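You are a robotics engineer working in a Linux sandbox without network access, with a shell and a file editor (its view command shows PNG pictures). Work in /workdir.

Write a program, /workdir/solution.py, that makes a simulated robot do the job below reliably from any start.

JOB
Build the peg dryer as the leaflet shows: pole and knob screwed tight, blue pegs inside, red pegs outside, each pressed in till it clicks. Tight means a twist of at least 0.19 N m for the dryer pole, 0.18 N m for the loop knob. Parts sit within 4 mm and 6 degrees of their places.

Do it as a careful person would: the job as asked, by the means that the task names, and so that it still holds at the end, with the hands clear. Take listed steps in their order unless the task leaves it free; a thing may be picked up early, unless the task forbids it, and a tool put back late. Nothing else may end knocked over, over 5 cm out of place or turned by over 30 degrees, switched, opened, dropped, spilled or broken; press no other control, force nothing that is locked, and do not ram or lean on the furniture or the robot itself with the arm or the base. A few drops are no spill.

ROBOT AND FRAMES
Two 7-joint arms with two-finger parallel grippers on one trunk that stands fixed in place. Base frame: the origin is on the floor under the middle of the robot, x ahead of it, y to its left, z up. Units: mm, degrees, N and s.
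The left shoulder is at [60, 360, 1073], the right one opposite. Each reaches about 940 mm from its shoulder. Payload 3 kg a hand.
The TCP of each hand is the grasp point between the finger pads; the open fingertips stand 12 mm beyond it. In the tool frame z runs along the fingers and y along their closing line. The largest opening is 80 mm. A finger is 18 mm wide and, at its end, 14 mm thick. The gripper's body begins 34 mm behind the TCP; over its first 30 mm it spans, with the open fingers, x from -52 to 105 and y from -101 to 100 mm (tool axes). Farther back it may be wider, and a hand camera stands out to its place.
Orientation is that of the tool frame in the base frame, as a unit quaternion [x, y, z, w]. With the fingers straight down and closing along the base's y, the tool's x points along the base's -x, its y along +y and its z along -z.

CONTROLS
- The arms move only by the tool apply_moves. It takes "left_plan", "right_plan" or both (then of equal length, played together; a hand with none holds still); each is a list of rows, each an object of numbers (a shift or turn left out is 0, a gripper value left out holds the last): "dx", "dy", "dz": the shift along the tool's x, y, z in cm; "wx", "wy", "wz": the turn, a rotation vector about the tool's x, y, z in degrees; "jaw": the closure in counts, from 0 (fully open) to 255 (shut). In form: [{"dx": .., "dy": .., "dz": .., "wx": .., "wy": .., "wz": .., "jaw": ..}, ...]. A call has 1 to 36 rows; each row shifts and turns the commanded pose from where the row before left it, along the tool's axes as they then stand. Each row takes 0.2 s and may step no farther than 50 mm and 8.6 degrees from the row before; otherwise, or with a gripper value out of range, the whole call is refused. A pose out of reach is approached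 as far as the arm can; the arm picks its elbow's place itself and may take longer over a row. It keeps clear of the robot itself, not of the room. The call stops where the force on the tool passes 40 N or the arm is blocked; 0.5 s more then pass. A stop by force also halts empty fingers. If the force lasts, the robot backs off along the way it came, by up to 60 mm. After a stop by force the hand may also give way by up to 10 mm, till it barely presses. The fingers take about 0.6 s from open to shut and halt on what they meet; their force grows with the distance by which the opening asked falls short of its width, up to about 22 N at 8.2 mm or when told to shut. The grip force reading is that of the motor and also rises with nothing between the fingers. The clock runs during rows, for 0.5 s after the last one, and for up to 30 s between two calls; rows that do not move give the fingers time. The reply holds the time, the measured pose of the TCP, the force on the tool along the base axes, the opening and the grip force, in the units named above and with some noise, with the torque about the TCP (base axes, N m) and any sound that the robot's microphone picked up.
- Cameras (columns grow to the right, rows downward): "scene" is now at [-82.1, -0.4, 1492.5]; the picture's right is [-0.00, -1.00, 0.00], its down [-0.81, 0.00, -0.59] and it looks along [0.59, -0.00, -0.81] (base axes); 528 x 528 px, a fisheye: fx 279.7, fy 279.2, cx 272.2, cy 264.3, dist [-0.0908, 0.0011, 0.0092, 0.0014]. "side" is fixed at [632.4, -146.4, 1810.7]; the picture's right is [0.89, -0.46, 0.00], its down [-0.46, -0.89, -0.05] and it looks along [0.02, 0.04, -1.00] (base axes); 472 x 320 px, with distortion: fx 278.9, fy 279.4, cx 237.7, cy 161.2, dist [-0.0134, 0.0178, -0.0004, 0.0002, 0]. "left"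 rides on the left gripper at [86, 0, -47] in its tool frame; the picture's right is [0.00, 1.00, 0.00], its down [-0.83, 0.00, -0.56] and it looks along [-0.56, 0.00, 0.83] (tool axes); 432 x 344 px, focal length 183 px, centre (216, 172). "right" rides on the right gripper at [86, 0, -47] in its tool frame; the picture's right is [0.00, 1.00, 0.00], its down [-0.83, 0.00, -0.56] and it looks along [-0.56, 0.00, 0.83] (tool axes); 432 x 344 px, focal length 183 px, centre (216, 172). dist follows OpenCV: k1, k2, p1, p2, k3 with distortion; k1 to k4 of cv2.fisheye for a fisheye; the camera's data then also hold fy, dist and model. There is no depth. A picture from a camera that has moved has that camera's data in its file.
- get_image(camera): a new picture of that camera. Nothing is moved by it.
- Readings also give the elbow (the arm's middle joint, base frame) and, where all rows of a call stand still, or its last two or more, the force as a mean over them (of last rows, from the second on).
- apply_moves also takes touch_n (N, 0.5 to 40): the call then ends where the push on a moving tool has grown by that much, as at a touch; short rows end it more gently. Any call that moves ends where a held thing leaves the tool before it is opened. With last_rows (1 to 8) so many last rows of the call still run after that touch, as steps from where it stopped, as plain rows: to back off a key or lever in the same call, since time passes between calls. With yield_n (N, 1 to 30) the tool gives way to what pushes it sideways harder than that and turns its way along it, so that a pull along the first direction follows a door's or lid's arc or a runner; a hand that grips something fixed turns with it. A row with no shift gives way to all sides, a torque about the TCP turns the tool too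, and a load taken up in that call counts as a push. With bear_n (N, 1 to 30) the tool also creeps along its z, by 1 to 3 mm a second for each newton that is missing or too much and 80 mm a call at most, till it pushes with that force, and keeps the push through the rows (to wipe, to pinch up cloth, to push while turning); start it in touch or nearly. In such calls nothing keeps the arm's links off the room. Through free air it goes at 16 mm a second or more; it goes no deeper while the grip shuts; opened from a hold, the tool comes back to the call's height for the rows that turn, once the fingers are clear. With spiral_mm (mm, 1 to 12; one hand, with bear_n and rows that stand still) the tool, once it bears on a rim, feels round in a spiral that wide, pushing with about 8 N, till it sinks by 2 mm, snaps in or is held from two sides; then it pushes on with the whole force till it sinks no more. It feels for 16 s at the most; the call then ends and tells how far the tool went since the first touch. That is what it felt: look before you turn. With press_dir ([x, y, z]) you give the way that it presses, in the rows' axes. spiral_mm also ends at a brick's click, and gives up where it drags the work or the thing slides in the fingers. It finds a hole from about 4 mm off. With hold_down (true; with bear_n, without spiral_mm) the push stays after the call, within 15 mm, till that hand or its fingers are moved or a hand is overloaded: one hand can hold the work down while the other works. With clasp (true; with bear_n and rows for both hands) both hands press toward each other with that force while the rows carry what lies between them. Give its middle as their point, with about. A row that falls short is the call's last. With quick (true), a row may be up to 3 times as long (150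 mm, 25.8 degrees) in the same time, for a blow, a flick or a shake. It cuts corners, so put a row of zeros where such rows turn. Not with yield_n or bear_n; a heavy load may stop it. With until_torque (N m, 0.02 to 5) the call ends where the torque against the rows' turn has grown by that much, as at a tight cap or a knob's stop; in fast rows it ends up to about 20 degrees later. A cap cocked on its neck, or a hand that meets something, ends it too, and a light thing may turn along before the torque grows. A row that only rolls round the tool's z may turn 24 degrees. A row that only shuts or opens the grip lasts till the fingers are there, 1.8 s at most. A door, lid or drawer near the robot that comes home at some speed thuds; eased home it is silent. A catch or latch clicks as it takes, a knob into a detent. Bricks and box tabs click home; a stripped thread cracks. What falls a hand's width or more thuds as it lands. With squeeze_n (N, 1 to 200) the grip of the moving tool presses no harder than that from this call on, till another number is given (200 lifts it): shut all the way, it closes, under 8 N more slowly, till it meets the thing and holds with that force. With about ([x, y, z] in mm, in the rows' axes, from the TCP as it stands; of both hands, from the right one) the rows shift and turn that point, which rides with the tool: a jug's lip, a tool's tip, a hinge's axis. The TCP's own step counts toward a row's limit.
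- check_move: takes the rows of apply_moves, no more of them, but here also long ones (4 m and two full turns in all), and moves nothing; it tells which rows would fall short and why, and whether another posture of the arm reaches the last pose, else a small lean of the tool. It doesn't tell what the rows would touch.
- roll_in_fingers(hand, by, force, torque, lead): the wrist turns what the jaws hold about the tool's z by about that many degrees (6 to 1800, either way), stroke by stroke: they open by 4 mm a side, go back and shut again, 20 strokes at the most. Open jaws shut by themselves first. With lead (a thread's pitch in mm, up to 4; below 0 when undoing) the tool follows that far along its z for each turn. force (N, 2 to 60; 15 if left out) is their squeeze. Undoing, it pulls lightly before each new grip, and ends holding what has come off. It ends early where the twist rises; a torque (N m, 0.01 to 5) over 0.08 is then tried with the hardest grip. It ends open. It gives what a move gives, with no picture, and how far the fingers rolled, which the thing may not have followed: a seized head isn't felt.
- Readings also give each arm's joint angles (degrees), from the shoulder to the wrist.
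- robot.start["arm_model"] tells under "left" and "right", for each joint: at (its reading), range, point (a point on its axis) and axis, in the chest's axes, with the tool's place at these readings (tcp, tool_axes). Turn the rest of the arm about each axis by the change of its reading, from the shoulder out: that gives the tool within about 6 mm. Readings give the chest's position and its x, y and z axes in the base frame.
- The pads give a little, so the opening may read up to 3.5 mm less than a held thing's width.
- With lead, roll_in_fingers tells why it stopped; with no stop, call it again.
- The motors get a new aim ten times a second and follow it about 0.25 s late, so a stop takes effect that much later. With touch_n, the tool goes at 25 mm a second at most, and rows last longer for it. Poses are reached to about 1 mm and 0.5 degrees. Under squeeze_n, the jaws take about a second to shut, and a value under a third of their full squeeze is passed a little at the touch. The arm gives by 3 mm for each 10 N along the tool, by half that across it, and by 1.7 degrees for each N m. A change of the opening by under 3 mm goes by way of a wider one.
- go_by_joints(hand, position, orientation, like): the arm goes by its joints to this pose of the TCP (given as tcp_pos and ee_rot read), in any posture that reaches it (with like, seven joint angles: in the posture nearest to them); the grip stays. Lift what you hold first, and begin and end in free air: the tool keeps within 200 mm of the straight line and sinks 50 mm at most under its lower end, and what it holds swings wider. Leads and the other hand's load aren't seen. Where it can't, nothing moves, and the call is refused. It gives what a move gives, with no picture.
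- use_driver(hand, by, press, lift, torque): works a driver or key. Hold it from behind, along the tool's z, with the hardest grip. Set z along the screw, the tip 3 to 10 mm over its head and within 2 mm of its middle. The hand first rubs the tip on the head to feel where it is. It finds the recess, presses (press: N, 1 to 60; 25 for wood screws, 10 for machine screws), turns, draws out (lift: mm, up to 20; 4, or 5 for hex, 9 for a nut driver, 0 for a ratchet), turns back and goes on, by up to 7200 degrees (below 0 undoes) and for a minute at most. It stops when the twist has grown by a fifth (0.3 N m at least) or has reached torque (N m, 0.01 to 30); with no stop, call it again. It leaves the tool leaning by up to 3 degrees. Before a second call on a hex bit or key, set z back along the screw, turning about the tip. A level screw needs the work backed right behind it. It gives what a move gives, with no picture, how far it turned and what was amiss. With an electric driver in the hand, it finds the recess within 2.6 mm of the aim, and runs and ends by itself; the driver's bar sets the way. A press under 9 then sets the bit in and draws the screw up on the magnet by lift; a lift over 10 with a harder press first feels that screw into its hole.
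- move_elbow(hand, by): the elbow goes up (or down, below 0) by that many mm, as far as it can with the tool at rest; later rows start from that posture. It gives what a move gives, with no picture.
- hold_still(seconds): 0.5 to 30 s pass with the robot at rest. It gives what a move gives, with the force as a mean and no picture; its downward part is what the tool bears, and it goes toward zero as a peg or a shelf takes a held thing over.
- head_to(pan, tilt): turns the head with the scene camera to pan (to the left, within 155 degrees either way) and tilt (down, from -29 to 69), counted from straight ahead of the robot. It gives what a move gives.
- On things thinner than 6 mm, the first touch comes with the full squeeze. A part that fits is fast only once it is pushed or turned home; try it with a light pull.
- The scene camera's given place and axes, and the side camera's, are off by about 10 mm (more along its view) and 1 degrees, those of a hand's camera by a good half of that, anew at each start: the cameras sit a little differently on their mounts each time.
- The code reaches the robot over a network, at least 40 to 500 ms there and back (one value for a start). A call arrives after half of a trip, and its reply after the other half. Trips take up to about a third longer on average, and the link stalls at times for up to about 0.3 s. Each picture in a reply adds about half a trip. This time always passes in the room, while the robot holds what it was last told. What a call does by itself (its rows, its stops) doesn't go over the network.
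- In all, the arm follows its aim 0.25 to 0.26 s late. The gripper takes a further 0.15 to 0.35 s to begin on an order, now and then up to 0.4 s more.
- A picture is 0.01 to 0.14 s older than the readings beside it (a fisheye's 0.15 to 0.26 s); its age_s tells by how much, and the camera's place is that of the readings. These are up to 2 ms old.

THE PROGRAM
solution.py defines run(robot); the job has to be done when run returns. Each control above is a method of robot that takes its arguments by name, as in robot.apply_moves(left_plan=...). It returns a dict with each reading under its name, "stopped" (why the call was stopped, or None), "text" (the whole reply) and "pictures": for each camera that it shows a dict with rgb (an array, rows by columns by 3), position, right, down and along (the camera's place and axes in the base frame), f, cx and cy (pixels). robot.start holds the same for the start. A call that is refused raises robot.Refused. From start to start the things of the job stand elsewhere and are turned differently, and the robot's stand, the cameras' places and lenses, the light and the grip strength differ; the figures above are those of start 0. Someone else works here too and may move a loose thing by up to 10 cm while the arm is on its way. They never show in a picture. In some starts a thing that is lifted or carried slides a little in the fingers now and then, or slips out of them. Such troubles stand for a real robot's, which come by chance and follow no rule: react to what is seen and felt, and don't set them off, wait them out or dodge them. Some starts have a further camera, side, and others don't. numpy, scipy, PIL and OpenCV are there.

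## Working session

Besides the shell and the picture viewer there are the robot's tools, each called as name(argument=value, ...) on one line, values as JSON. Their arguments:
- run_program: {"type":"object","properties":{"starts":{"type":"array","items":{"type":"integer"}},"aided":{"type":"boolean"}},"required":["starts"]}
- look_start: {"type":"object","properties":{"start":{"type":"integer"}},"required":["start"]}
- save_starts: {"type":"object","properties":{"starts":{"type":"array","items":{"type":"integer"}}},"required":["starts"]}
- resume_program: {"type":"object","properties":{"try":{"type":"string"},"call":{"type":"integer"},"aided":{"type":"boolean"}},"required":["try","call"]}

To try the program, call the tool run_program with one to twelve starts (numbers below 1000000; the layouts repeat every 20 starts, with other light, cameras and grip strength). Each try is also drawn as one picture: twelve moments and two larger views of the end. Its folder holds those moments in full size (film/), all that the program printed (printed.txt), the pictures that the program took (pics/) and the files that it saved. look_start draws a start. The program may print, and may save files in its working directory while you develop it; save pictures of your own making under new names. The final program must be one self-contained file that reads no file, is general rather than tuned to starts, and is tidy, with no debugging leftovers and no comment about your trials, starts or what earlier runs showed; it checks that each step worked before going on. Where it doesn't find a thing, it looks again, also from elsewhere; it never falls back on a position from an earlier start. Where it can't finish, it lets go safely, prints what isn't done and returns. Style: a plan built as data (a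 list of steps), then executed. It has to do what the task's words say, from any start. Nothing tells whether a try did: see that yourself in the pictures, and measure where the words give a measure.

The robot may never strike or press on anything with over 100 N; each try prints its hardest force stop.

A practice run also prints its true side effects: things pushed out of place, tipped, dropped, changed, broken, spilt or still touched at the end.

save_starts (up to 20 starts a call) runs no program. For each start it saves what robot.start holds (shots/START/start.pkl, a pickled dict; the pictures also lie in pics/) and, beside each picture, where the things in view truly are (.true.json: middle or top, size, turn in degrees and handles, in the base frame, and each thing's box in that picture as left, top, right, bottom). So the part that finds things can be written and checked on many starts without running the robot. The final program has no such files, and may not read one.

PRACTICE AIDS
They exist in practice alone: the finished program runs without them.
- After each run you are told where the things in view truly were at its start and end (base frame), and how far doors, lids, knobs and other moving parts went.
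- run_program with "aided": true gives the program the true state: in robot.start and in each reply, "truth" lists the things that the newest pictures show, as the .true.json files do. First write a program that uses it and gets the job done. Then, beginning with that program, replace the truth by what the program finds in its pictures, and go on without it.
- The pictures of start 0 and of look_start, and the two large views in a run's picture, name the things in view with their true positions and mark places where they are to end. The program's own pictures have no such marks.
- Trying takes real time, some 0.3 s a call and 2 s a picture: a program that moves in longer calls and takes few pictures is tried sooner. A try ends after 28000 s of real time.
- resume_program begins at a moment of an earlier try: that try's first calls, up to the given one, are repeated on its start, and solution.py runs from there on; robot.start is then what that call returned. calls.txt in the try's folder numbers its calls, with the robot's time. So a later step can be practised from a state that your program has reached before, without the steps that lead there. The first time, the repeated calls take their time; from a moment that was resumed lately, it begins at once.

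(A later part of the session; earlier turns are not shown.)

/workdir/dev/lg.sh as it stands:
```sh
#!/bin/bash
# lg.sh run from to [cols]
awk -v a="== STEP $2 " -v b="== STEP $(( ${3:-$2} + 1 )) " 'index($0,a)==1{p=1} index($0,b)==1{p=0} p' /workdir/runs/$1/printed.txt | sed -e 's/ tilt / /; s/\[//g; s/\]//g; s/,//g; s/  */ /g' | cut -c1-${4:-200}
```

```bash
cd /workdir; dev/lg.sh 020_start7 0 9 230
```

```text
== STEP 0 move the hands aside (call 0 t 0 cpu 0)
 #1 t4 L10 470.9 397.3 1050.8 yaw 0 0.0 F -0.9 -0.8 -0.7 T -0.02 -0.01 -0.04 w 79.7 q7 -2 sw 3 
 #2 t6 R6 470.7 -400.9 1049.5 yaw 0 0.2 F 0.5 0.3 0.2 T -0.02 0.03 0.01 w 79.8 q7 -4 sw -2 
done: move the hands aside
== STEP 1 find the parts on the left (call 2 t 6 cpu 0)
 #3 t9 L8 540.2 169.4 1030.6 yaw -0 8.1 F 0.7 -0.1 0.0 T 0.03 0.0 0.0 w 79.7 q7 24 sw -1 
 #4 look left
 #5 t13 L6 541.7 337.1 1029.1 yaw -0 8.1 F -0.8 0.2 -0.1 T 0.0 0.0 0.0 w 79.7 q7 4 sw 0 
 #6 look left
 search hub 0.9s '0.99@616135761' '0.99@617135761' '0.85@624135761' '0.83@624136761' '0.62@616132761' '0.58@617134761' '0.54@624134761'
 search disc 0.2s '1.00@617231754' '1.00@616231754' '0.90@624231754' '0.90@624230754'
 search arm 7.4s '0.94@707251767' '0.94@707251767' '0.93@762250767' '0.93@763250767' '0.89@813250767' '0.87@867248767' '0.87@867248767'
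 search knob 7.8s '0.93@618324771' '0.93@619324771' '0.93@619324771' '0.92@618321771' '0.91@618323771' '0.91@624324771' '0.91@620324771'
 #7 t33 L11 613.6 181.0 849.5 yaw 62 0.2 F 0.7 -1.3 0.0 T 0.03 -0.01 0.0 w 79.7 q7 81 sw 0 
 #8 look left
 #9 t37 L13 577.7 248.6 851.4 yaw -18 24.7 F -0.1 0.0 -0.2 T 0.05 0.01 -0.03 w 79.7 q7 14 sw 5 
 #10 look left
 #11 t41 L9 624.5 130.4 865.5 yaw -17 21.9 F 0.2 0.6 0.0 T -0.02 0.01 0.03 w 79.7 q7 12 sw 15 
 #12 look left
 #13 t46 L14 621.0 201.3 840.2 yaw -103 14.9 F 0.2 -0.8 0.1 T 0.0 0.0 0.01 w 79.7 q7 -81 sw 26 
 #14 look left
 #15 t48 LELBOW 621.1 201.3 840.2 yaw -102 15.0 F 0.6 -1.0 0.7 T 0.01 0.0 -0.04 w 79.7 q7 -100 sw 8 >> left hand out of reach approached as far as the arm can: row 1
 #16 t50 L5 694.0 210.3 908.8 yaw -102 0.2 F 0.6 -0.8 0.0 T 0.01 0.01 -0.01 w 79.7 q7 -85 sw 5 
 #17 look left
 #18 t55 L14 619.8 182.5 850.2 yaw 167 0.2 F 0.1 0.1 0.1 T -0.03 -0.03 -0.01 w 79.7 q7 -162 sw 14 
 #19 look left
 mount 2.9s 0.29 1.47 10.03 -0.39 0.17 -0.78 rise -1.04 offset -1.01 0.31 0.16 8 {'hub': 0.91 'disc': 0.83 'arm': 0.91 'knob': 0.84} 
 hub 626.06 136.46 748.73 0.28 (est-true 0.1 0.5 -0.3 0) 
 disc 625.37 231.54 748.89 -0. (est-true -0.6 0.5 0.4 0) 
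 arm 712.26 306.94 751.98 -89.8 (est-true 0.4 -0.1 0.5 0) 
 arm 764.1 307.3 752.07 -89.7 (est-true 0.4 0.3 0.6 0) 
 arm 816.03 307.59 752.1 -89.71 (est-true 0.3 0.6 0.6 0) 
 arm 868.01 307.8 751.97 -89.78 (est-true 0.2 -0.2 0.5 0) 
 knob 624.97 321.45 749.02 89.7 (est-true -0. 0.5 0.5 0)
done: find the parts on the left
== STEP 2 find the parts on the right (call 19 t 55 cpu 20)
 #20 t65 L27 470.1 400.9 1050.2 yaw -0 0.1 F -0.1 -1.4 0.7 T -0.01 0.02 -0.03 w 79.7 q7 -11 sw -7 
 #21 t67 R8 540.1 -168.3 1027.8 yaw 0 7.8 F 0.0 0.3 0.4 T 0.0 0.02 -0.03 w 79.8 q7 24 sw 1 
 #22 look right
 #23 t70 R6 539.8 -339.5 1028.9 yaw -0 7.9 F -0.3 0.1 0.1 T 0.0 -0.03 -0.02 w 79.8 q7 3 sw 0 
 #24 look right
 search foot 1.0s '0.96@762-34767' '0.96@761-34767' '0.96@762-35767' '0.96@761-35767' '0.94@756-34767' '0.94@756-35767' '0.91@756-39767'
 search dish 0.3s '1.00@816-255758' '1.00@818-255758' '1.00@818-256758' '1.00@816-255758' '0.78@814-264758' '0.78@815-264758'
 search blue peg 0.3s '0.94@623-358789' '0.90@623-318789' '0.89@624-361789' '0.85@623-318789' '0.85@623-362789' '0.84@624-362789' '0.79@667-270789'
 search red peg 0.3s '1.00@624-229789' '1.00@666-359789' '1.00@625-230789' '1.00@667-359789' '1.00@666-228789' '1.00@666-315789' '0.98@666-228789'
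 search pole 1.1s '0.80@820-401855' '0.79@821-401855' '0.79@816-401855' '0.61@809-396855' '0.61@808-396855' '0.61@808-396855' '0.47@920-418855'
 #25 t77 R12 643.7 -290.6 908.1 yaw -73 0.1 F -0.3 0.2 0.1 T -0.02 0.02 0.01 w 79.8 q7 81 sw -0 
 #26 look right
 #27 t82 R13 582.6 -250.6 909.1 yaw 6 25.2 F 0.3 -0.1 0.7 T 0.02 0.01 0.06 w 79.8 q7 30 sw -2 
 #28 look right
 #29 t85 R9 674.3 -340.5 921.7 yaw 7 22.1 F 0.6 0.2 -0.1 T 0.02 -0.01 0.01 w 79.8 q7 1 sw -8 
 #30 look right
 #31 t90 R14 645.0 -312.7 897.7 yaw 91 15.0 F -0.2 0.2 0.1 T -0.01 0.02 -0.01 w 79.8 q7 -92 sw -16 
 #32 look right
 #33 t92 R5 576.4 -339.3 966.1 yaw 91 0.2 F 0.2 0.1 0.6 T -0.02 -0.02 0.03 w 79.8 q7 -87 sw -2 
 #34 look right
 #35 t97 R14 648.8 -294.3 908.6 yaw -178 0.1 F -0.4 -0.1 -0.8 T 0.0 0.01 0.02 w 79.8 q7 -158 sw -20 
 #36 look right
 mount 7.3s 1.3 -0.24 -12.29 -0.02 0.21 -0.19 rise -0.47 offset 0.66 -0.2 -0.19 8 {'foot': 0.9 'dish': 0.8 'blue': 0.89 'red ': 0.88 'pole': 0.82} 
 foot 757.51 -27.8 749.02 0. (est-true 0.5 0.2 0.1 0) 
 dish 818.65 -252.56 748.72 0. (est-true 0.7 0.4 -0.1 0) 
 blue peg 621.27 -361.07 756.36 0. (est-true -0.7 -0.1 -0.6 0) 
 blue peg 621.02 -316.14 756.36 0. (est-true 0. -0.1 -0.6 0) 
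 blue peg 666.08 -270.88 756.35 0. (est-true 0.1 -44.9 -0.7 0) 
 blue peg 621.04 -271.02 756.36 0. (est-true 0. -0. -0.6 0) 
 red peg 620.78 -226.07 756.44 0. (est-true -0.2 44.9 -0.6 0) 
 red peg 666.46 -360.86 756.24 0. (est-true -0.5 0.1 -0.8 0) 
 red peg 665.92 -225.9 756.75 0. (est-true -0.1 0.1 -0.3 0) 
 red peg 666.09 -315.86 756.39 0. (est-true 0.1 0.1 -0.6 0) 
 pole 829.67 -402.86 756.48 0. (est-true 0.7 0.1 0.1 0)
done: find the parts on the right
== STEP 3 stand the foot within reach (call 36 t 97 cpu 31)
 plan 0.1s foot 758. -28. 767. 0 right cost 0 yaw 180 lean 0
 #37 t106 RELBOW 648.9 -294.5 908.7 yaw -179 0.1 F 0.6 0.3 -0.6 T 0.0 0.0 0.02 w 79.8 q7 -162 sw -15 >> right hand out of reach approached as far as the arm can: row 1
 #38 t109 R9 759.3 -26.5 836.2 yaw -180 0.1 F 0.2 0.0 -0.2 T 0.02 0.0 0.01 w 43.7 q7 -144 sw -30 
 #39 look right
 locate foot moved 0.29 scores 1.0 1.0 supports 0.92 0.92 757.41 -27.96 748.81 0. (est-true 0.4 0. -0.1 0)
 #40 t114 R16 757.0 -26.8 776.1 yaw -180 0.1 F -0.7 0.2 0.3 T -0.01 -0.02 -0.01 w 43.7 q7 -144 sw -28 
 #41 look right
 locate foot moved 0.34 scores 0.97 0.97 supports 0.86 0.86 757.21 -27.96 748.53 0. (est-true 0.2 0. -0.4 0)
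 #42 t117 R5 755.5 -27.1 783.9 yaw -180 0.2 F -2.5 -0.8 -12.6 T -0.01 -0.03 0.02 w 27.7 q7 -143 sw -30 
 #43 t120 R6 660.1 -29.5 803.5 yaw -180 0.1 F 1.4 0.9 -9.9 T -0.01 -0.04 0.0 w 27.7 q7 -134 sw -25 
 #44 look right
 load True scores 0.78 0.78 supports 0.92 0.93 0.1 0.35 -0.59 hold-anchor -0.05 -0.04 0.32 0. -0.43 -0. (est-true 0.4 -0.4 -0.7 0) 0.3s
 #45 t124 R14 TOUCH 660.6 -29.8 776.5 yaw -180 0.3 F -0.6 -0.5 -9.0 T -0.12 0.0 -0.01 w 27.8 q7 -133 sw -25 
 lowered foot off 0.77 0.24 0.11
 #46 t126 R8 658.6 -30.1 835.8 yaw -180 0.3 F 0.4 0.1 -0.1 T 0.01 0.02 0.0 w 44.2 q7 -134 sw -23 
 #47 look right
 dryer 0.0s table 748.49 {'foot': 0.94} ft660.8 -29.4 (est-true -0.2 0.6 -0.4 0) YAWS foot -90.0 hub -90.0 pole -90.0 knob -90.0
 seated foot -1.0 score 0.91 0. 0. -1. 0. 0. 0. (est-true -0.2 0.6 -0.4 0)
done: stand the foot within reach
== STEP 4 lay the dish on the foot (call 47 t 126 cpu 32)
 plan 0.1s dish 819. -253. 758. 0 right cost 0 yaw 195 lean 0
 #48 t129 RELBOW 658.7 -30.0 836.1 yaw -180 0.4 F 0.2 -0.7 -0.7 T 0.0 -0.02 0.02 w 44.2 q7 -147 sw -6 >> right hand out of reach approached as far as the arm can: row 1
 #49 t131 R7 801.9 -186.8 826.7 yaw -165 0.2 F -0.1 -0.4 -0.2 T -0.01 -0.02 -0.02 w 25.8 q7 -178 sw -9 
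 #50 look right
 locate dish moved 0.19 scores 1.0 1.0 supports 0.97 0.97 818.56 -252.58 748.55 0. (est-true 0.6 0.4 -0.3 0)
 #51 t136 R15 800.7 -186.4 766.1 yaw -165 0.2 F -0.3 0.6 0.0 T 0.02 0.02 -0.01 w 25.8 q7 -178 sw -7 
 #52 look right
 locate dish moved 0.33 scores 0.99 0.99 supports 0.97 0.97 818.24 -252.49 748.58 0. (est-true 0.2 0.5 -0.3 0)
 #53 t139 R5 801.2 -186.4 775.9 yaw -165 0.1 F -0.1 -0.5 0.2 T 0.0 0.03 -0.01 w 2.0 q7 -178 sw -8 
 #54 t144 R17 642.1 37.5 827.3 yaw -165 0.1 F -0.3 -0.6 0.0 T -0.01 0.03 0.0 w 2.0 q7 -155 sw -10 
 #55 look right
 load True scores 0.64 0.88 supports 0.48 0.83 2.33 -0.03 -0.04 SLID hold-anchor 0. 0. 0. 0. 0. -0. (est-true 0.3 -0.2 -0.4 0) 0.5s
 dryer 0.0s table 748.50 {'foot': 0.98} ft660.6 -29.6 (est-true -0.4 0.4 -0.3 0) YAWS foot -90.0 hub -90.0 pole -90.0 knob -90.0
 #56 t150 R21 TOUCH 642.1 34.9 780.1 yaw -167 0.5 F 0.8 0.0 -0.5 T 0.03 0.05 0.01 w 2.0 q7 -152 sw -9 
 lowered dish off 1.02 -0.55 0.17
 #57 t153 R8 641.6 33.8 839.4 yaw -167 0.5 F -0.4 -0.2 -1.0 T -0.01 -0.01 0.0 w 26.1 q7 -153 sw -9 
 #58 look right
 dryer 0.1s table 748.49 {'foot': 0.95 'dish': 0.91} ft660.7 -29.6 (est-true -0.3 0.4 -0.4 0) YAWS foot -90.0 hub -90.0 pole -90.0 knob -90.0
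 seated dish -0.5 score 0.85 0. 0. -0.5 0. 0. 0. (est-true -0.5 0.1 -0.4 0)
done: lay the dish on the foot
== STEP 5 start the pole on its thread (call 58 t 153 cpu 34)
 plan 0.2s pole 830. -403. 855. 0 right cost 0 yaw 180 lean 0
 #59 t158 R15 829.6 -403.3 986.4 yaw -180 0.2 F 0.3 0.5 -0.3 T -0.02 0.01 -0.02 w 27.9 q7 -182 sw -5 
 #60 look right
 locate pole moved 0.51 scores 0.97 0.97 supports 0.91 0.91 829.3 -402.52 756.42 0. (est-true 0.3 0.5 0.1 0)
 #61 t163 R16 829.8 -403.7 925.0 yaw -180 0.2 F 0.0 -0.6 0.0 T -0.01 -0.01 0.01 w 27.9 q7 -181 sw -8 
 #62 look right
 locate pole moved 0.27 scores 0.71 0.71 supports 0.92 0.92 829.05 -402.43 756.48 0. (est-true 0.1 0.6 0.1 0)
 #63 t166 R7 830.0 -404.1 955.3 yaw -180 0.2 F 0.1 -0.3 -0.9 T 0.01 -0.01 -0.02 w 11.6 q7 -182 sw -4 
 #64 t171 R16 662.3 -26.9 979.5 yaw -150 0.2 F -0.4 0.1 -0.6 T 0.01 -0.01 -0.04 w 11.6 q7 -175 sw -10 
 #65 look right
 load True scores 0.86 0.85 supports 0.84 0.87 -0.55 0.27 0.13 hold-anchor -0.21 -0.06 -0.01 -0.09 0.04 0. (est-true 0. -0.4 -0.4 0) 0.4s
 dryer 0.1s table 748.48 {'foot': 0.98 'dish': 0.84} ft661.1 -29.1 (est-true 0.1 0.9 -0.4 0) YAWS foot -90.0 hub -90.0 pole -60.0 knob -90.0
 #66 t175 R19 TOUCH 662.0 -28.9 943.7 yaw -150 0.3 F -3.5 -2.0 -0.1 T 0.02 -0.14 -0.03 w 11.6 q7 -175 sw -10 
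 lowered pole off 0.12 0.14 4.68
 #67 t183 R36 663.6 -28.5 942.5 yaw -55 0.1 F 3.3 -0.1 -3.7 T -0.04 0.04 0.03 w 11.6 q7 73 sw 17 
 #68 t185 R7 TOUCH 663.4 -28.8 942.6 yaw -55 0.1 F 2.9 0.6 -3.1 T 0.01 0.02 0.0 w 11.6 q7 74 sw 17 
 #69 t186 R1 663.4 -28.8 942.5 yaw -55 0.1 F 2.4 -1.2 -3.5 T -0.01 0.05 0.03 w 11.6 q7 74 sw 17 
 #70 t190 R7 662.9 -27.9 1002.8 yaw -55 0.5 F -0.3 0.3 0.2 T -0.04 -0.02 0.02 w 27.5 q7 75 sw 15 
 #71 look right
 dryer 0.1s table 748.48 {'foot': 0.99 'dish': 0.89 'pole': 0.89} ft664.8 -28.7 pe664.5 -28.8 (est-true 0.5 0.2 -0.4 0) YAWS foot -96.0 hub -90.0 pole 35.0 knob -90.0
 seated pole 4.0 score 0.84 0. 0. 4. 0. 0. 0. (est-true 0.5 0.2 -0.4 0)
done: start the pole on its thread
== STEP 6 screw the pole down (call 71 t 190 cpu 35)
 #72 t199 R36 666.2 -28.5 1003.2 yaw -145 0.2 F 0.2 0.1 0.8 T -0.03 -0.03 -0.02 w 27.5 q7 -182 sw -8 
 #73 t200 R1 666.1 -28.5 1003.1 yaw -145 0.2 F 0.0 0.4 0.2 T -0.01 -0.02 -0.02 w 27.5 q7 -182 sw -8 
 #74 look right
 dryer 0.1s table 748.47 {'foot': 0.98 'dish': 0.84 'pole': 0.87} ft665. -28.8 pe664.9 -29. (est-true 0.9 0. -0.4 0) YAWS foot -96.0 hub -90.0 pole 35.0 knob -90.0
 #75 t205 R15 665.7 -28.3 943.5 yaw -145 0.2 F -0.4 0.0 0.0 T 0.04 -0.02 0.0 w 27.5 q7 -181 sw -9 
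 #76 look right
 dryer 0.1s table 748.46 {'foot': 0.97 'dish': 0.92 'pole': 0.92} ft664.5 -29.1 pe664.4 -29.2 (est-true 0.4 -0.2 -0.4 0) YAWS foot -96.0 hub -90.0 pole 35.0 knob -90.0
 #77 t208 R3 665.3 -28.8 943.3 yaw -145 0.2 F 0.4 1.0 1.7 T -0.02 0.04 -0.01 w 11.9 q7 -181 sw -9 
 #78 t212 R15 664.5 -28.5 942.3 yaw -70 0.2 F -2.3 1.2 4.0 T 0.03 0.12 0.02 w 11.9 q7 85 sw 23 
 #79 t217 R17 665.1 -29.5 941.6 yaw -145 0.2 F -0.3 0.2 0.0 T 0.01 -0.05 0.01 w 27.4 q7 -182 sw -8 
 #80 look right
 dryer 0.1s table 748.46 {'foot': 0.97 'dish': 0.89 'pole': 0.89} ft664.6 -29. pe664.4 -29.2 (est-true 0.4 -0.2 -0.6 0) YAWS foot -96.0 hub -90.0 pole 110.0 knob -90.0
 #81 t220 R3 665.4 -28.4 941.8 yaw -145 0.2 F 0.3 1.0 0.0 T -0.05 0.03 -0.05 w 11.5 q7 -181 sw -9 
 #82 t224 R15 664.6 -28.1 940.8 yaw -70 0.2 F -2.0 1.0 1.0 T -0.05 0.01 -0.04 w 11.5 q7 86 sw 23 
 #83 t229 R17 664.8 -29.5 940.2 yaw -145 0.3 F -0.6 -0.1 0.7 T -0.03 -0.02 -0.03 w 27.7 q7 -181 sw -8 
 #84 look right
 dryer 0.1s table 748.46 {'foot': 0.98 'dish': 0.88 'pole': 0.95} ft664.8 -28.7 pe664.6 -28.9 (est-true -0.4 0.1 -0.8 0) YAWS foot -96.0 hub -90.0 pole -175.0 knob -90.0
 #85 t232 R3 664.7 -29.3 940.3 yaw -145 0.3 F -1.0 -0.4 -0.7 T 0.0 0.06 0.03 w 11.4 q7 -181 sw -9 
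 #86 t236 R15 TOUCH 665.0 -29.2 939.2 yaw -18 0.3 F -0.4 0.7 1.2 T -0.01 0.01 0.14 w 11.4 q7 37 sw 14 >> stopped in row 14 (right hand): the torque grew by the amount asked; the commanded pose is now the measured one
 #87 t239 R8 664.0 -30.0 999.7 yaw -18 0.2 F -0.1 -0.4 -0.6 T 0.01 0.01 0.0 w 27.4 q7 39 sw 14 
 #88 look right
 dryer 0.1s table 748.45 {'foot': 1.0 'dish': 0.87 'pole': 0.91} ft664.7 -28.6 pe664.7 -28.8 (est-true -0.3 0.2 -0.8 0) YAWS foot -96.0 hub -90.0 pole -49.0 knob -90.0
 seated pole 0.0 score 0.88 0. 0. 0. 0. 0. 0. (est-true -0.3 0.2 -0.8 0)
done: screw the pole down
== STEP 7 tighten the pole (call 88 t 239 cpu 37)
 #89 t246 R25 702.0 -67.1 938.4 yaw 135 60.2 F -0.1 -0.7 -0.5 T 0.03 0.02 0.02 w 52.5 q7 -122 sw -8 
 #90 look right
 dryer 0.1s table 748.52 {'foot': 0.0 'dish': 0.87 'pole': 0.89} ft663.9 -28.2 pe663.9 -28.3 (est-true -1.1 0.7 -0.8 0) YAWS foot -96.0 hub -90.0 pole -49.0 knob -90.0
 #91 t251 R15 663.1 -27.5 909.2 yaw 135 60.3 F 0.2 0.0 0.9 T 0.01 -0.03 -0.01 w 52.5 q7 -127 sw -6 
 #92 look right
 dryer 0.1s table 748.55 {'foot': 0.0 'dish': 0.95 'pole': 0.8} ft664.7 -29.2 pe664.7 -29.4 (est-true -0.3 -0.4 -0.7 0) YAWS foot -96.0 hub -90.0 pole -49.0 knob -90.0
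 #93 t254 R4 664.4 -28.9 909.1 yaw 135 60.3 F -0.6 -1.1 5.6 T -0.15 0.15 0.0 w 34.6 q7 -127 sw -7 
 #94 t256 R19 TOUCH 664.6 -28.8 909.1 yaw 126 60.2 F -1.3 0.3 1.3 T 0.01 -0.02 -0.18 w 35.2 q7 -127 sw -7 >> stopped in row 5 (right hand): the torque grew by the amount asked; the commanded pose is now the measured one
 #95 t258 R4 664.5 -29.0 910.2 yaw 135 60.0 F -0.8 0.6 -0.5 T 0.02 0.0 0.01 w 51.8 q7 -127 sw -6 
 #96 look right
 dryer 0.1s table 748.55 {'foot': 0.0 'dish': 0.97 'pole': 0.83} ft664.8 -29.1 pe664.8 -29.3 (est-true -0.2 -0.3 -0.7 0) YAWS foot -96.0 hub -90.0 pole -58.0 knob -90.0
 #97 t262 R4 664.7 -29.1 908.2 yaw 135 60.1 F -0.3 -1.1 2.1 T -0.02 0.01 0.01 w 34.7 q7 -127 sw -6 
 #98 t263 R19 TOUCH 664.9 -29.1 908.2 yaw 134 60.1 F -2.7 -2.0 2.6 T -0.06 -0.04 -0.19 w 34.7 q7 -127 sw -7 >> stopped in row 2 (right hand): the torque grew by the amount asked; the commanded pose is now the measured one
 #99 t265 R3 664.6 -29.1 909.5 yaw 135 60.1 F 0.2 0.3 0.1 T 0.02 0.05 0.0 w 51.7 q7 -127 sw -6 
 #100 look right
 dryer 0.1s table 748.55 {'foot': 0.0 'dish': 0.99 'pole': 0.91} ft664.7 -29.1 pe664.7 -29.3 (est-true -0.3 -0.3 -0.7 0) YAWS foot -96.0 hub -90.0 pole -58.0 knob -90.0
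 #101 t268 R4 664.7 -29.0 908.3 yaw 135 60.1 F -0.9 -0.9 1.9 T -0.05 0.04 -0.02 w 35.0 q7 -127 sw -7 
 #102 t270 R19 TOUCH 664.9 -29.1 908.3 yaw 135 60.2 F -1.5 -2.5 1.3 T -0.01 -0.02 -0.21 w 35.0 q7 -127 sw -7 >> stopped in row 2 (right hand): the torque grew by the amount asked; the commanded pose is now the measured one
 #103 t272 R7 700.7 -66.2 938.2 yaw 135 60.1 F -0.9 0.9 -0.5 T 0.0 -0.04 0.04 w 51.7 q7 -123 sw -7 
done: tighten the pole
== STEP 8 measure the pole (call 103 t 272 cpu 37)
 #104 t277 R21 469.8 -399.1 1048.3 yaw 0 0.0 F 0.0 -0.5 0.8 T 0.0 0.02 -0.01 w 51.7 q7 -2 sw -4 
 #105 t281 L13 643.0 -33.2 1029.3 yaw 12 0.0 F 0.5 0.1 0.2 T 0.02 0.01 -0.02 w 79.7 q7 55 sw 19 
 #106 look left
 #107 t285 L14 655.0 9.2 1023.3 yaw -78 10.1 F -0.4 0.3 0.3 T 0.0 -0.03 -0.02 w 79.7 q7 -35 sw 28 
 #108 look left
 #109 t288 LELBOW 654.7 8.4 1023.5 yaw -78 10.1 F 0.2 0.1 0.3 T -0.01 0.01 0.02 w 79.7 q7 -42 sw 17 >> left hand out of reach approached as far as the arm can: row 1
 #110 t292 L15 685.2 -28.8 1027.5 yaw -178 0.1 F -0.5 0.3 -0.2 T 0.01 -0.04 -0.02 w 79.7 q7 -132 sw 34 
 #111 look left
 dryer 0.4s table 748.50 {'foot': 0.91 'dish': 0.8 'pole': 0.83} ft665.4 -29.1 pe665.1 -29.3 (est-true 0.2 0.7 -0.8 0) YAWS foot -96.0 hub -90.0 pole -59.0 knob -90.0
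 dryer 0.4s table 748.53 {'foot': 0.9 'dish': 0.8 'pole': 0.83} ft665.4 -29.1 pe665.1 -29.3 (est-true 0.1 0.7 -0.7 0) YAWS foot -96.0 hub -90.0 pole -59.0 knob -90.0
done: measure the pole
== STEP 9 put the hub on (call 111 t 292 cpu 38)
 plan 0.1s hub 626. 136. 760. 0 left cost 0 yaw -180 lean 0
 #112 t295 LELBOW 685.1 -29.0 1027.6 yaw -178 0.1 F -0.3 0.2 0.2 T 0.01 -0.01 -0.02 w 79.7 q7 -138 sw 19 >> left hand out of reach approached as far as the arm can: row 1
 #113 t298 L11 626.3 135.8 836.3 yaw -180 0.1 F -0.7 -0.1 0.3 T 0.02 0.01 0.02 w 72.2 q7 -146 sw 13 
 #114 look left
 locate hub moved 0.21 scores 1.0 1.0 supports 0.91 0.91 625.97 136.27 748.64 0.6 (est-true -0. 0.3 -0.4 0)
 #115 t303 L15 625.0 136.0 776.4 yaw -180 0.1 F 0.2 0.0 -0.8 T -0.01 -0.03 0.01 w 72.2 q7 -144 sw 14 
 #116 look left
put the hub on: the hub is no longer where it was
 #117 t307 L9 625.5 136.6 815.5 yaw -179 0.2 F -0.2 -1.1 0.4 T -0.02 0.01 0.03 w 80.0 q7 -145 sw 13 
 #118 t314 L27 645.1 -33.4 1026.8 yaw 12 0.3 F 0.6 0.6 0.9 T -0.01 0.0 0.01 w 80.0 q7 44 sw -5 
 #119 look left
 #120 t318 L14 657.1 10.4 1021.6 yaw -78 9.9 F -0.4 0.6 0.5 T 0.02 0.01 -0.01 w 80.0 q7 -51 sw 2 
 #121 look left
 #122 t323 L15 685.6 -27.7 1026.2 yaw -178 0.0 F 0.4 0.6 -0.5 T -0.02 -0.01 0.02 w 80.0 q7 -140 sw 15 
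 #123 look left
 dryer 0.3s table 748.72 {'foot': 0.87 'dish': 0.76 'pole': 0.83} ft665.3 -29. pe665. -29.2 (est-true 0. 0.8 -0.6 0) YAWS foot -96.0 hub -92.0 pole -59.0 knob -90.0
 dryer 0.3s table 748.75 {'foot': 0.86 'dish': 0.76 'pole': 0.84} ft665.2 -29. pe665. -29.2 (est-true 0. 0.8 -0.5 0) YAWS foot -96.0 hub -92.0 pole -59.0 knob -90.0
 #124 t330 L25 538.7 169.6 1028.0 yaw -0 8.3 F -0.4 -0.8 -0.2 T -0.02 -0.01 -0.01 w 80.0 q7 25 sw 1 
 #125 look left
 #126 t333 L6 539.1 339.1 1028.2 yaw 0 8.1 F 0.1 -1.0 0.0 T -0.02 -0.01 0.01 w 80.0 q7 5 sw 2 
 #127 look left
 search hub 8.6s '0.99@723123759' '0.99@723123759' '0.74@705125776' '0.74@705125776' '0.73@705126776' '0.73@705126776' '0.71@723124759'
 #128 t345 L10 720.7 119.4 842.6 yaw 46 0.3 F -0.2 0.7 -0.2 T 0.01 0.01 0.04 w 80.0 q7 62 sw -5 
 #129 look left
 #130 t349 L11 712.3 127.7 844.4 yaw -20 5.0 F -0.4 -0.1 0.0 T -0.01 0.0 0.0 w 80.0 q7 4 sw 6 
 #131 look left
 #132 t353 L11 720.8 149.9 840.4 yaw -85 14.9 F 0.0 0.4 -0.2 T -0.02 -0.02 0.02 w 80.0 q7 -68 sw 20 
 #133 look left
 #134 t355 LELBOW 720.8 149.9 840.4 yaw -85 14.9 F 0.9 0.0 0.1 T -0.02 0.02 0.0 w 80.0 q7 -70 sw 16 >> left hand out of reach approached as far as the arm can: row 1
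 #135 t359 L13 726.9 124.9 844.9 yaw -164 0.4 F -0.8 0.0 0.5 T 0.01 -0.01 0.02 w 80.0 q7 -130 sw 25 
 #136 look left
 search hub 6.4s '1.00@721125759' '1.00@721125759' '1.00@722123759' '1.00@722123759' '0.48@723140776' '0.48@724140776' '0.48@723140776'
 polish 0.94 level hub 722. 124. 760. 0 (est-true 0.1 -0. -0.2 tilt 0)
 polish 0.94 free hub 722. 124. 760. 0 (est-true 0.1 -0. -0.2 tilt 0)
 polish 0.94 level hub 722. 124. 760. 0 (est-true 0.1 -0. -0.2 tilt 0)
 polish 0.94 free hub 722. 124. 760. 0 (est-true 0.1 -0. -0.2 tilt 0)
 polish 0.94 level hub 722. 124. 760. 0 (est-true 0.1 -0. -0.2 tilt 0)
 polish 0.94 free hub 722. 124. 760. 0 (est-true 0.1 -0. -0.3 tilt 0)
 polish 0.94 level hub 722. 124. 760. 0 (est-true 0.1 -0. -0.2 tilt 0)
 polish 0.94 free hub 722. 124. 760. 0 (est-true 0.1 -0. -0.3 tilt 0)
 polish 0.44 level hub 723. 141. 777. 90 (est-true 1. 16.9 16.9 tilt 0)
 polish 0.41 level hub 725. 141. 777. 90 (est-true 2.6 16.8 16.9 tilt 0)
 polish 0.44 level hub 723. 141. 777. 90 (est-true 1. 16.9 16.9 tilt 0)
 polish 0.41 level hub 725. 141. 777. 90 (est-true 2.6 16.8 16.9 tilt 0)
 identify 10.1s missing 0 hub 722. 124. 760. 0
 plan 0.1s hub 722. 124. 760. 0 left cost 0 yaw -182 lean 0
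 #137 t371 LELBOW 726.9 125.0 845.2 yaw -164 0.4 F -0.4 -0.8 0.5 T -0.01 -0.04 -0.01 w 80.0 q7 -134 sw 19 >> left hand out of reach approached as far as the arm can: row 1
 #138 t373 L5 721.3 124.5 836.0 yaw 178 0.3 F 0.5 -0.4 0.8 T -0.02 0.01 0.0 w 72.3 q7 -148 sw 21 
 #139 look left
 locate hub moved 0.22 scores 1.0 1.0 supports 0.94 0.94 721.94 123.86 748.7 -1.74 (est-true -0.1 -0.1 -0.3 0)
 #140 t378 L15 721.7 124.1 774.9 yaw 178 0.3 F 0.3 0.1 -0.5 T -0.02 -0.03 0.02 w 72.3 q7 -147 sw 22 
 #141 look left
 locate hub moved 0.34 scores 1.0 1.0 supports 0.86 0.86 721.87 123.53 748.68 -1.91 (est-true -0.2 -0.5 -0.3 0)
 #142 t381 L5 721.5 125.2 785.4 yaw 178 0.3 F -0.3 -0.1 0.6 T 0.03 0.01 0.02 w 55.7 q7 -147 sw 22 
 #143 t386 L16 666.1 -27.5 1019.4 yaw 153 0.2 F 0.1 -0.1 -1.0 T -0.03 -0.01 0.02 w 55.7 q7 -163 sw 25 
 #144 look left
 load True scores 0.93 0.93 supports 0.82 0.89 -0.42 0.31 -0.05 hold-anchor -0.24 0.12 0.21 -0.19 -0.06 0.36 (est-true -0.1 -0.4 -0.2 0) 0.4s
 dryer 0.1s table 748.75 {'foot': 0.97 'dish': 0.83 'pole': 0.76} ft665.8 -29. pe665.5 -29.1 (est-true 0.5 0.9 -0.5 0) YAWS foot -96.0 hub -118.0 pole -59.0 knob -90.0
 #145 t394 L33 TOUCH 666.0 -29.4 937.5 yaw 153 0.1 F 0.3 0.5 0.2 T 0.03 -0.02 0.0 w 55.7 q7 -161 sw 26 
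 lowered hub off 0.23 -0.42 0.24
 #146 t396 L7 664.7 -29.0 996.7 yaw 153 0.1 F 0.0 -0.5 1.4 T 0.0 -0.04 0.01 w 72.0 q7 -162 sw 27 
 #147 look left
 dryer 0.2s table 748.75 {'foot': 1.0 'dish': 0.84 'pole': 0.73 'hub': 0.94} ft665.7 -28.9 pe665.5 -29.2 hb665.6 -29.2 910.8 -26.6 0.9 (est-true 0.5 0.8 -0.5 0) YAWS foot -96.0 hub -117.0 pole -59.0 knob -90.0
 seated hub 0.0 score 0.89 0. 0. 0. 0. 0. 0. (est-true -0.4 -0.1 -0.2 0)
done: put the hub on
```

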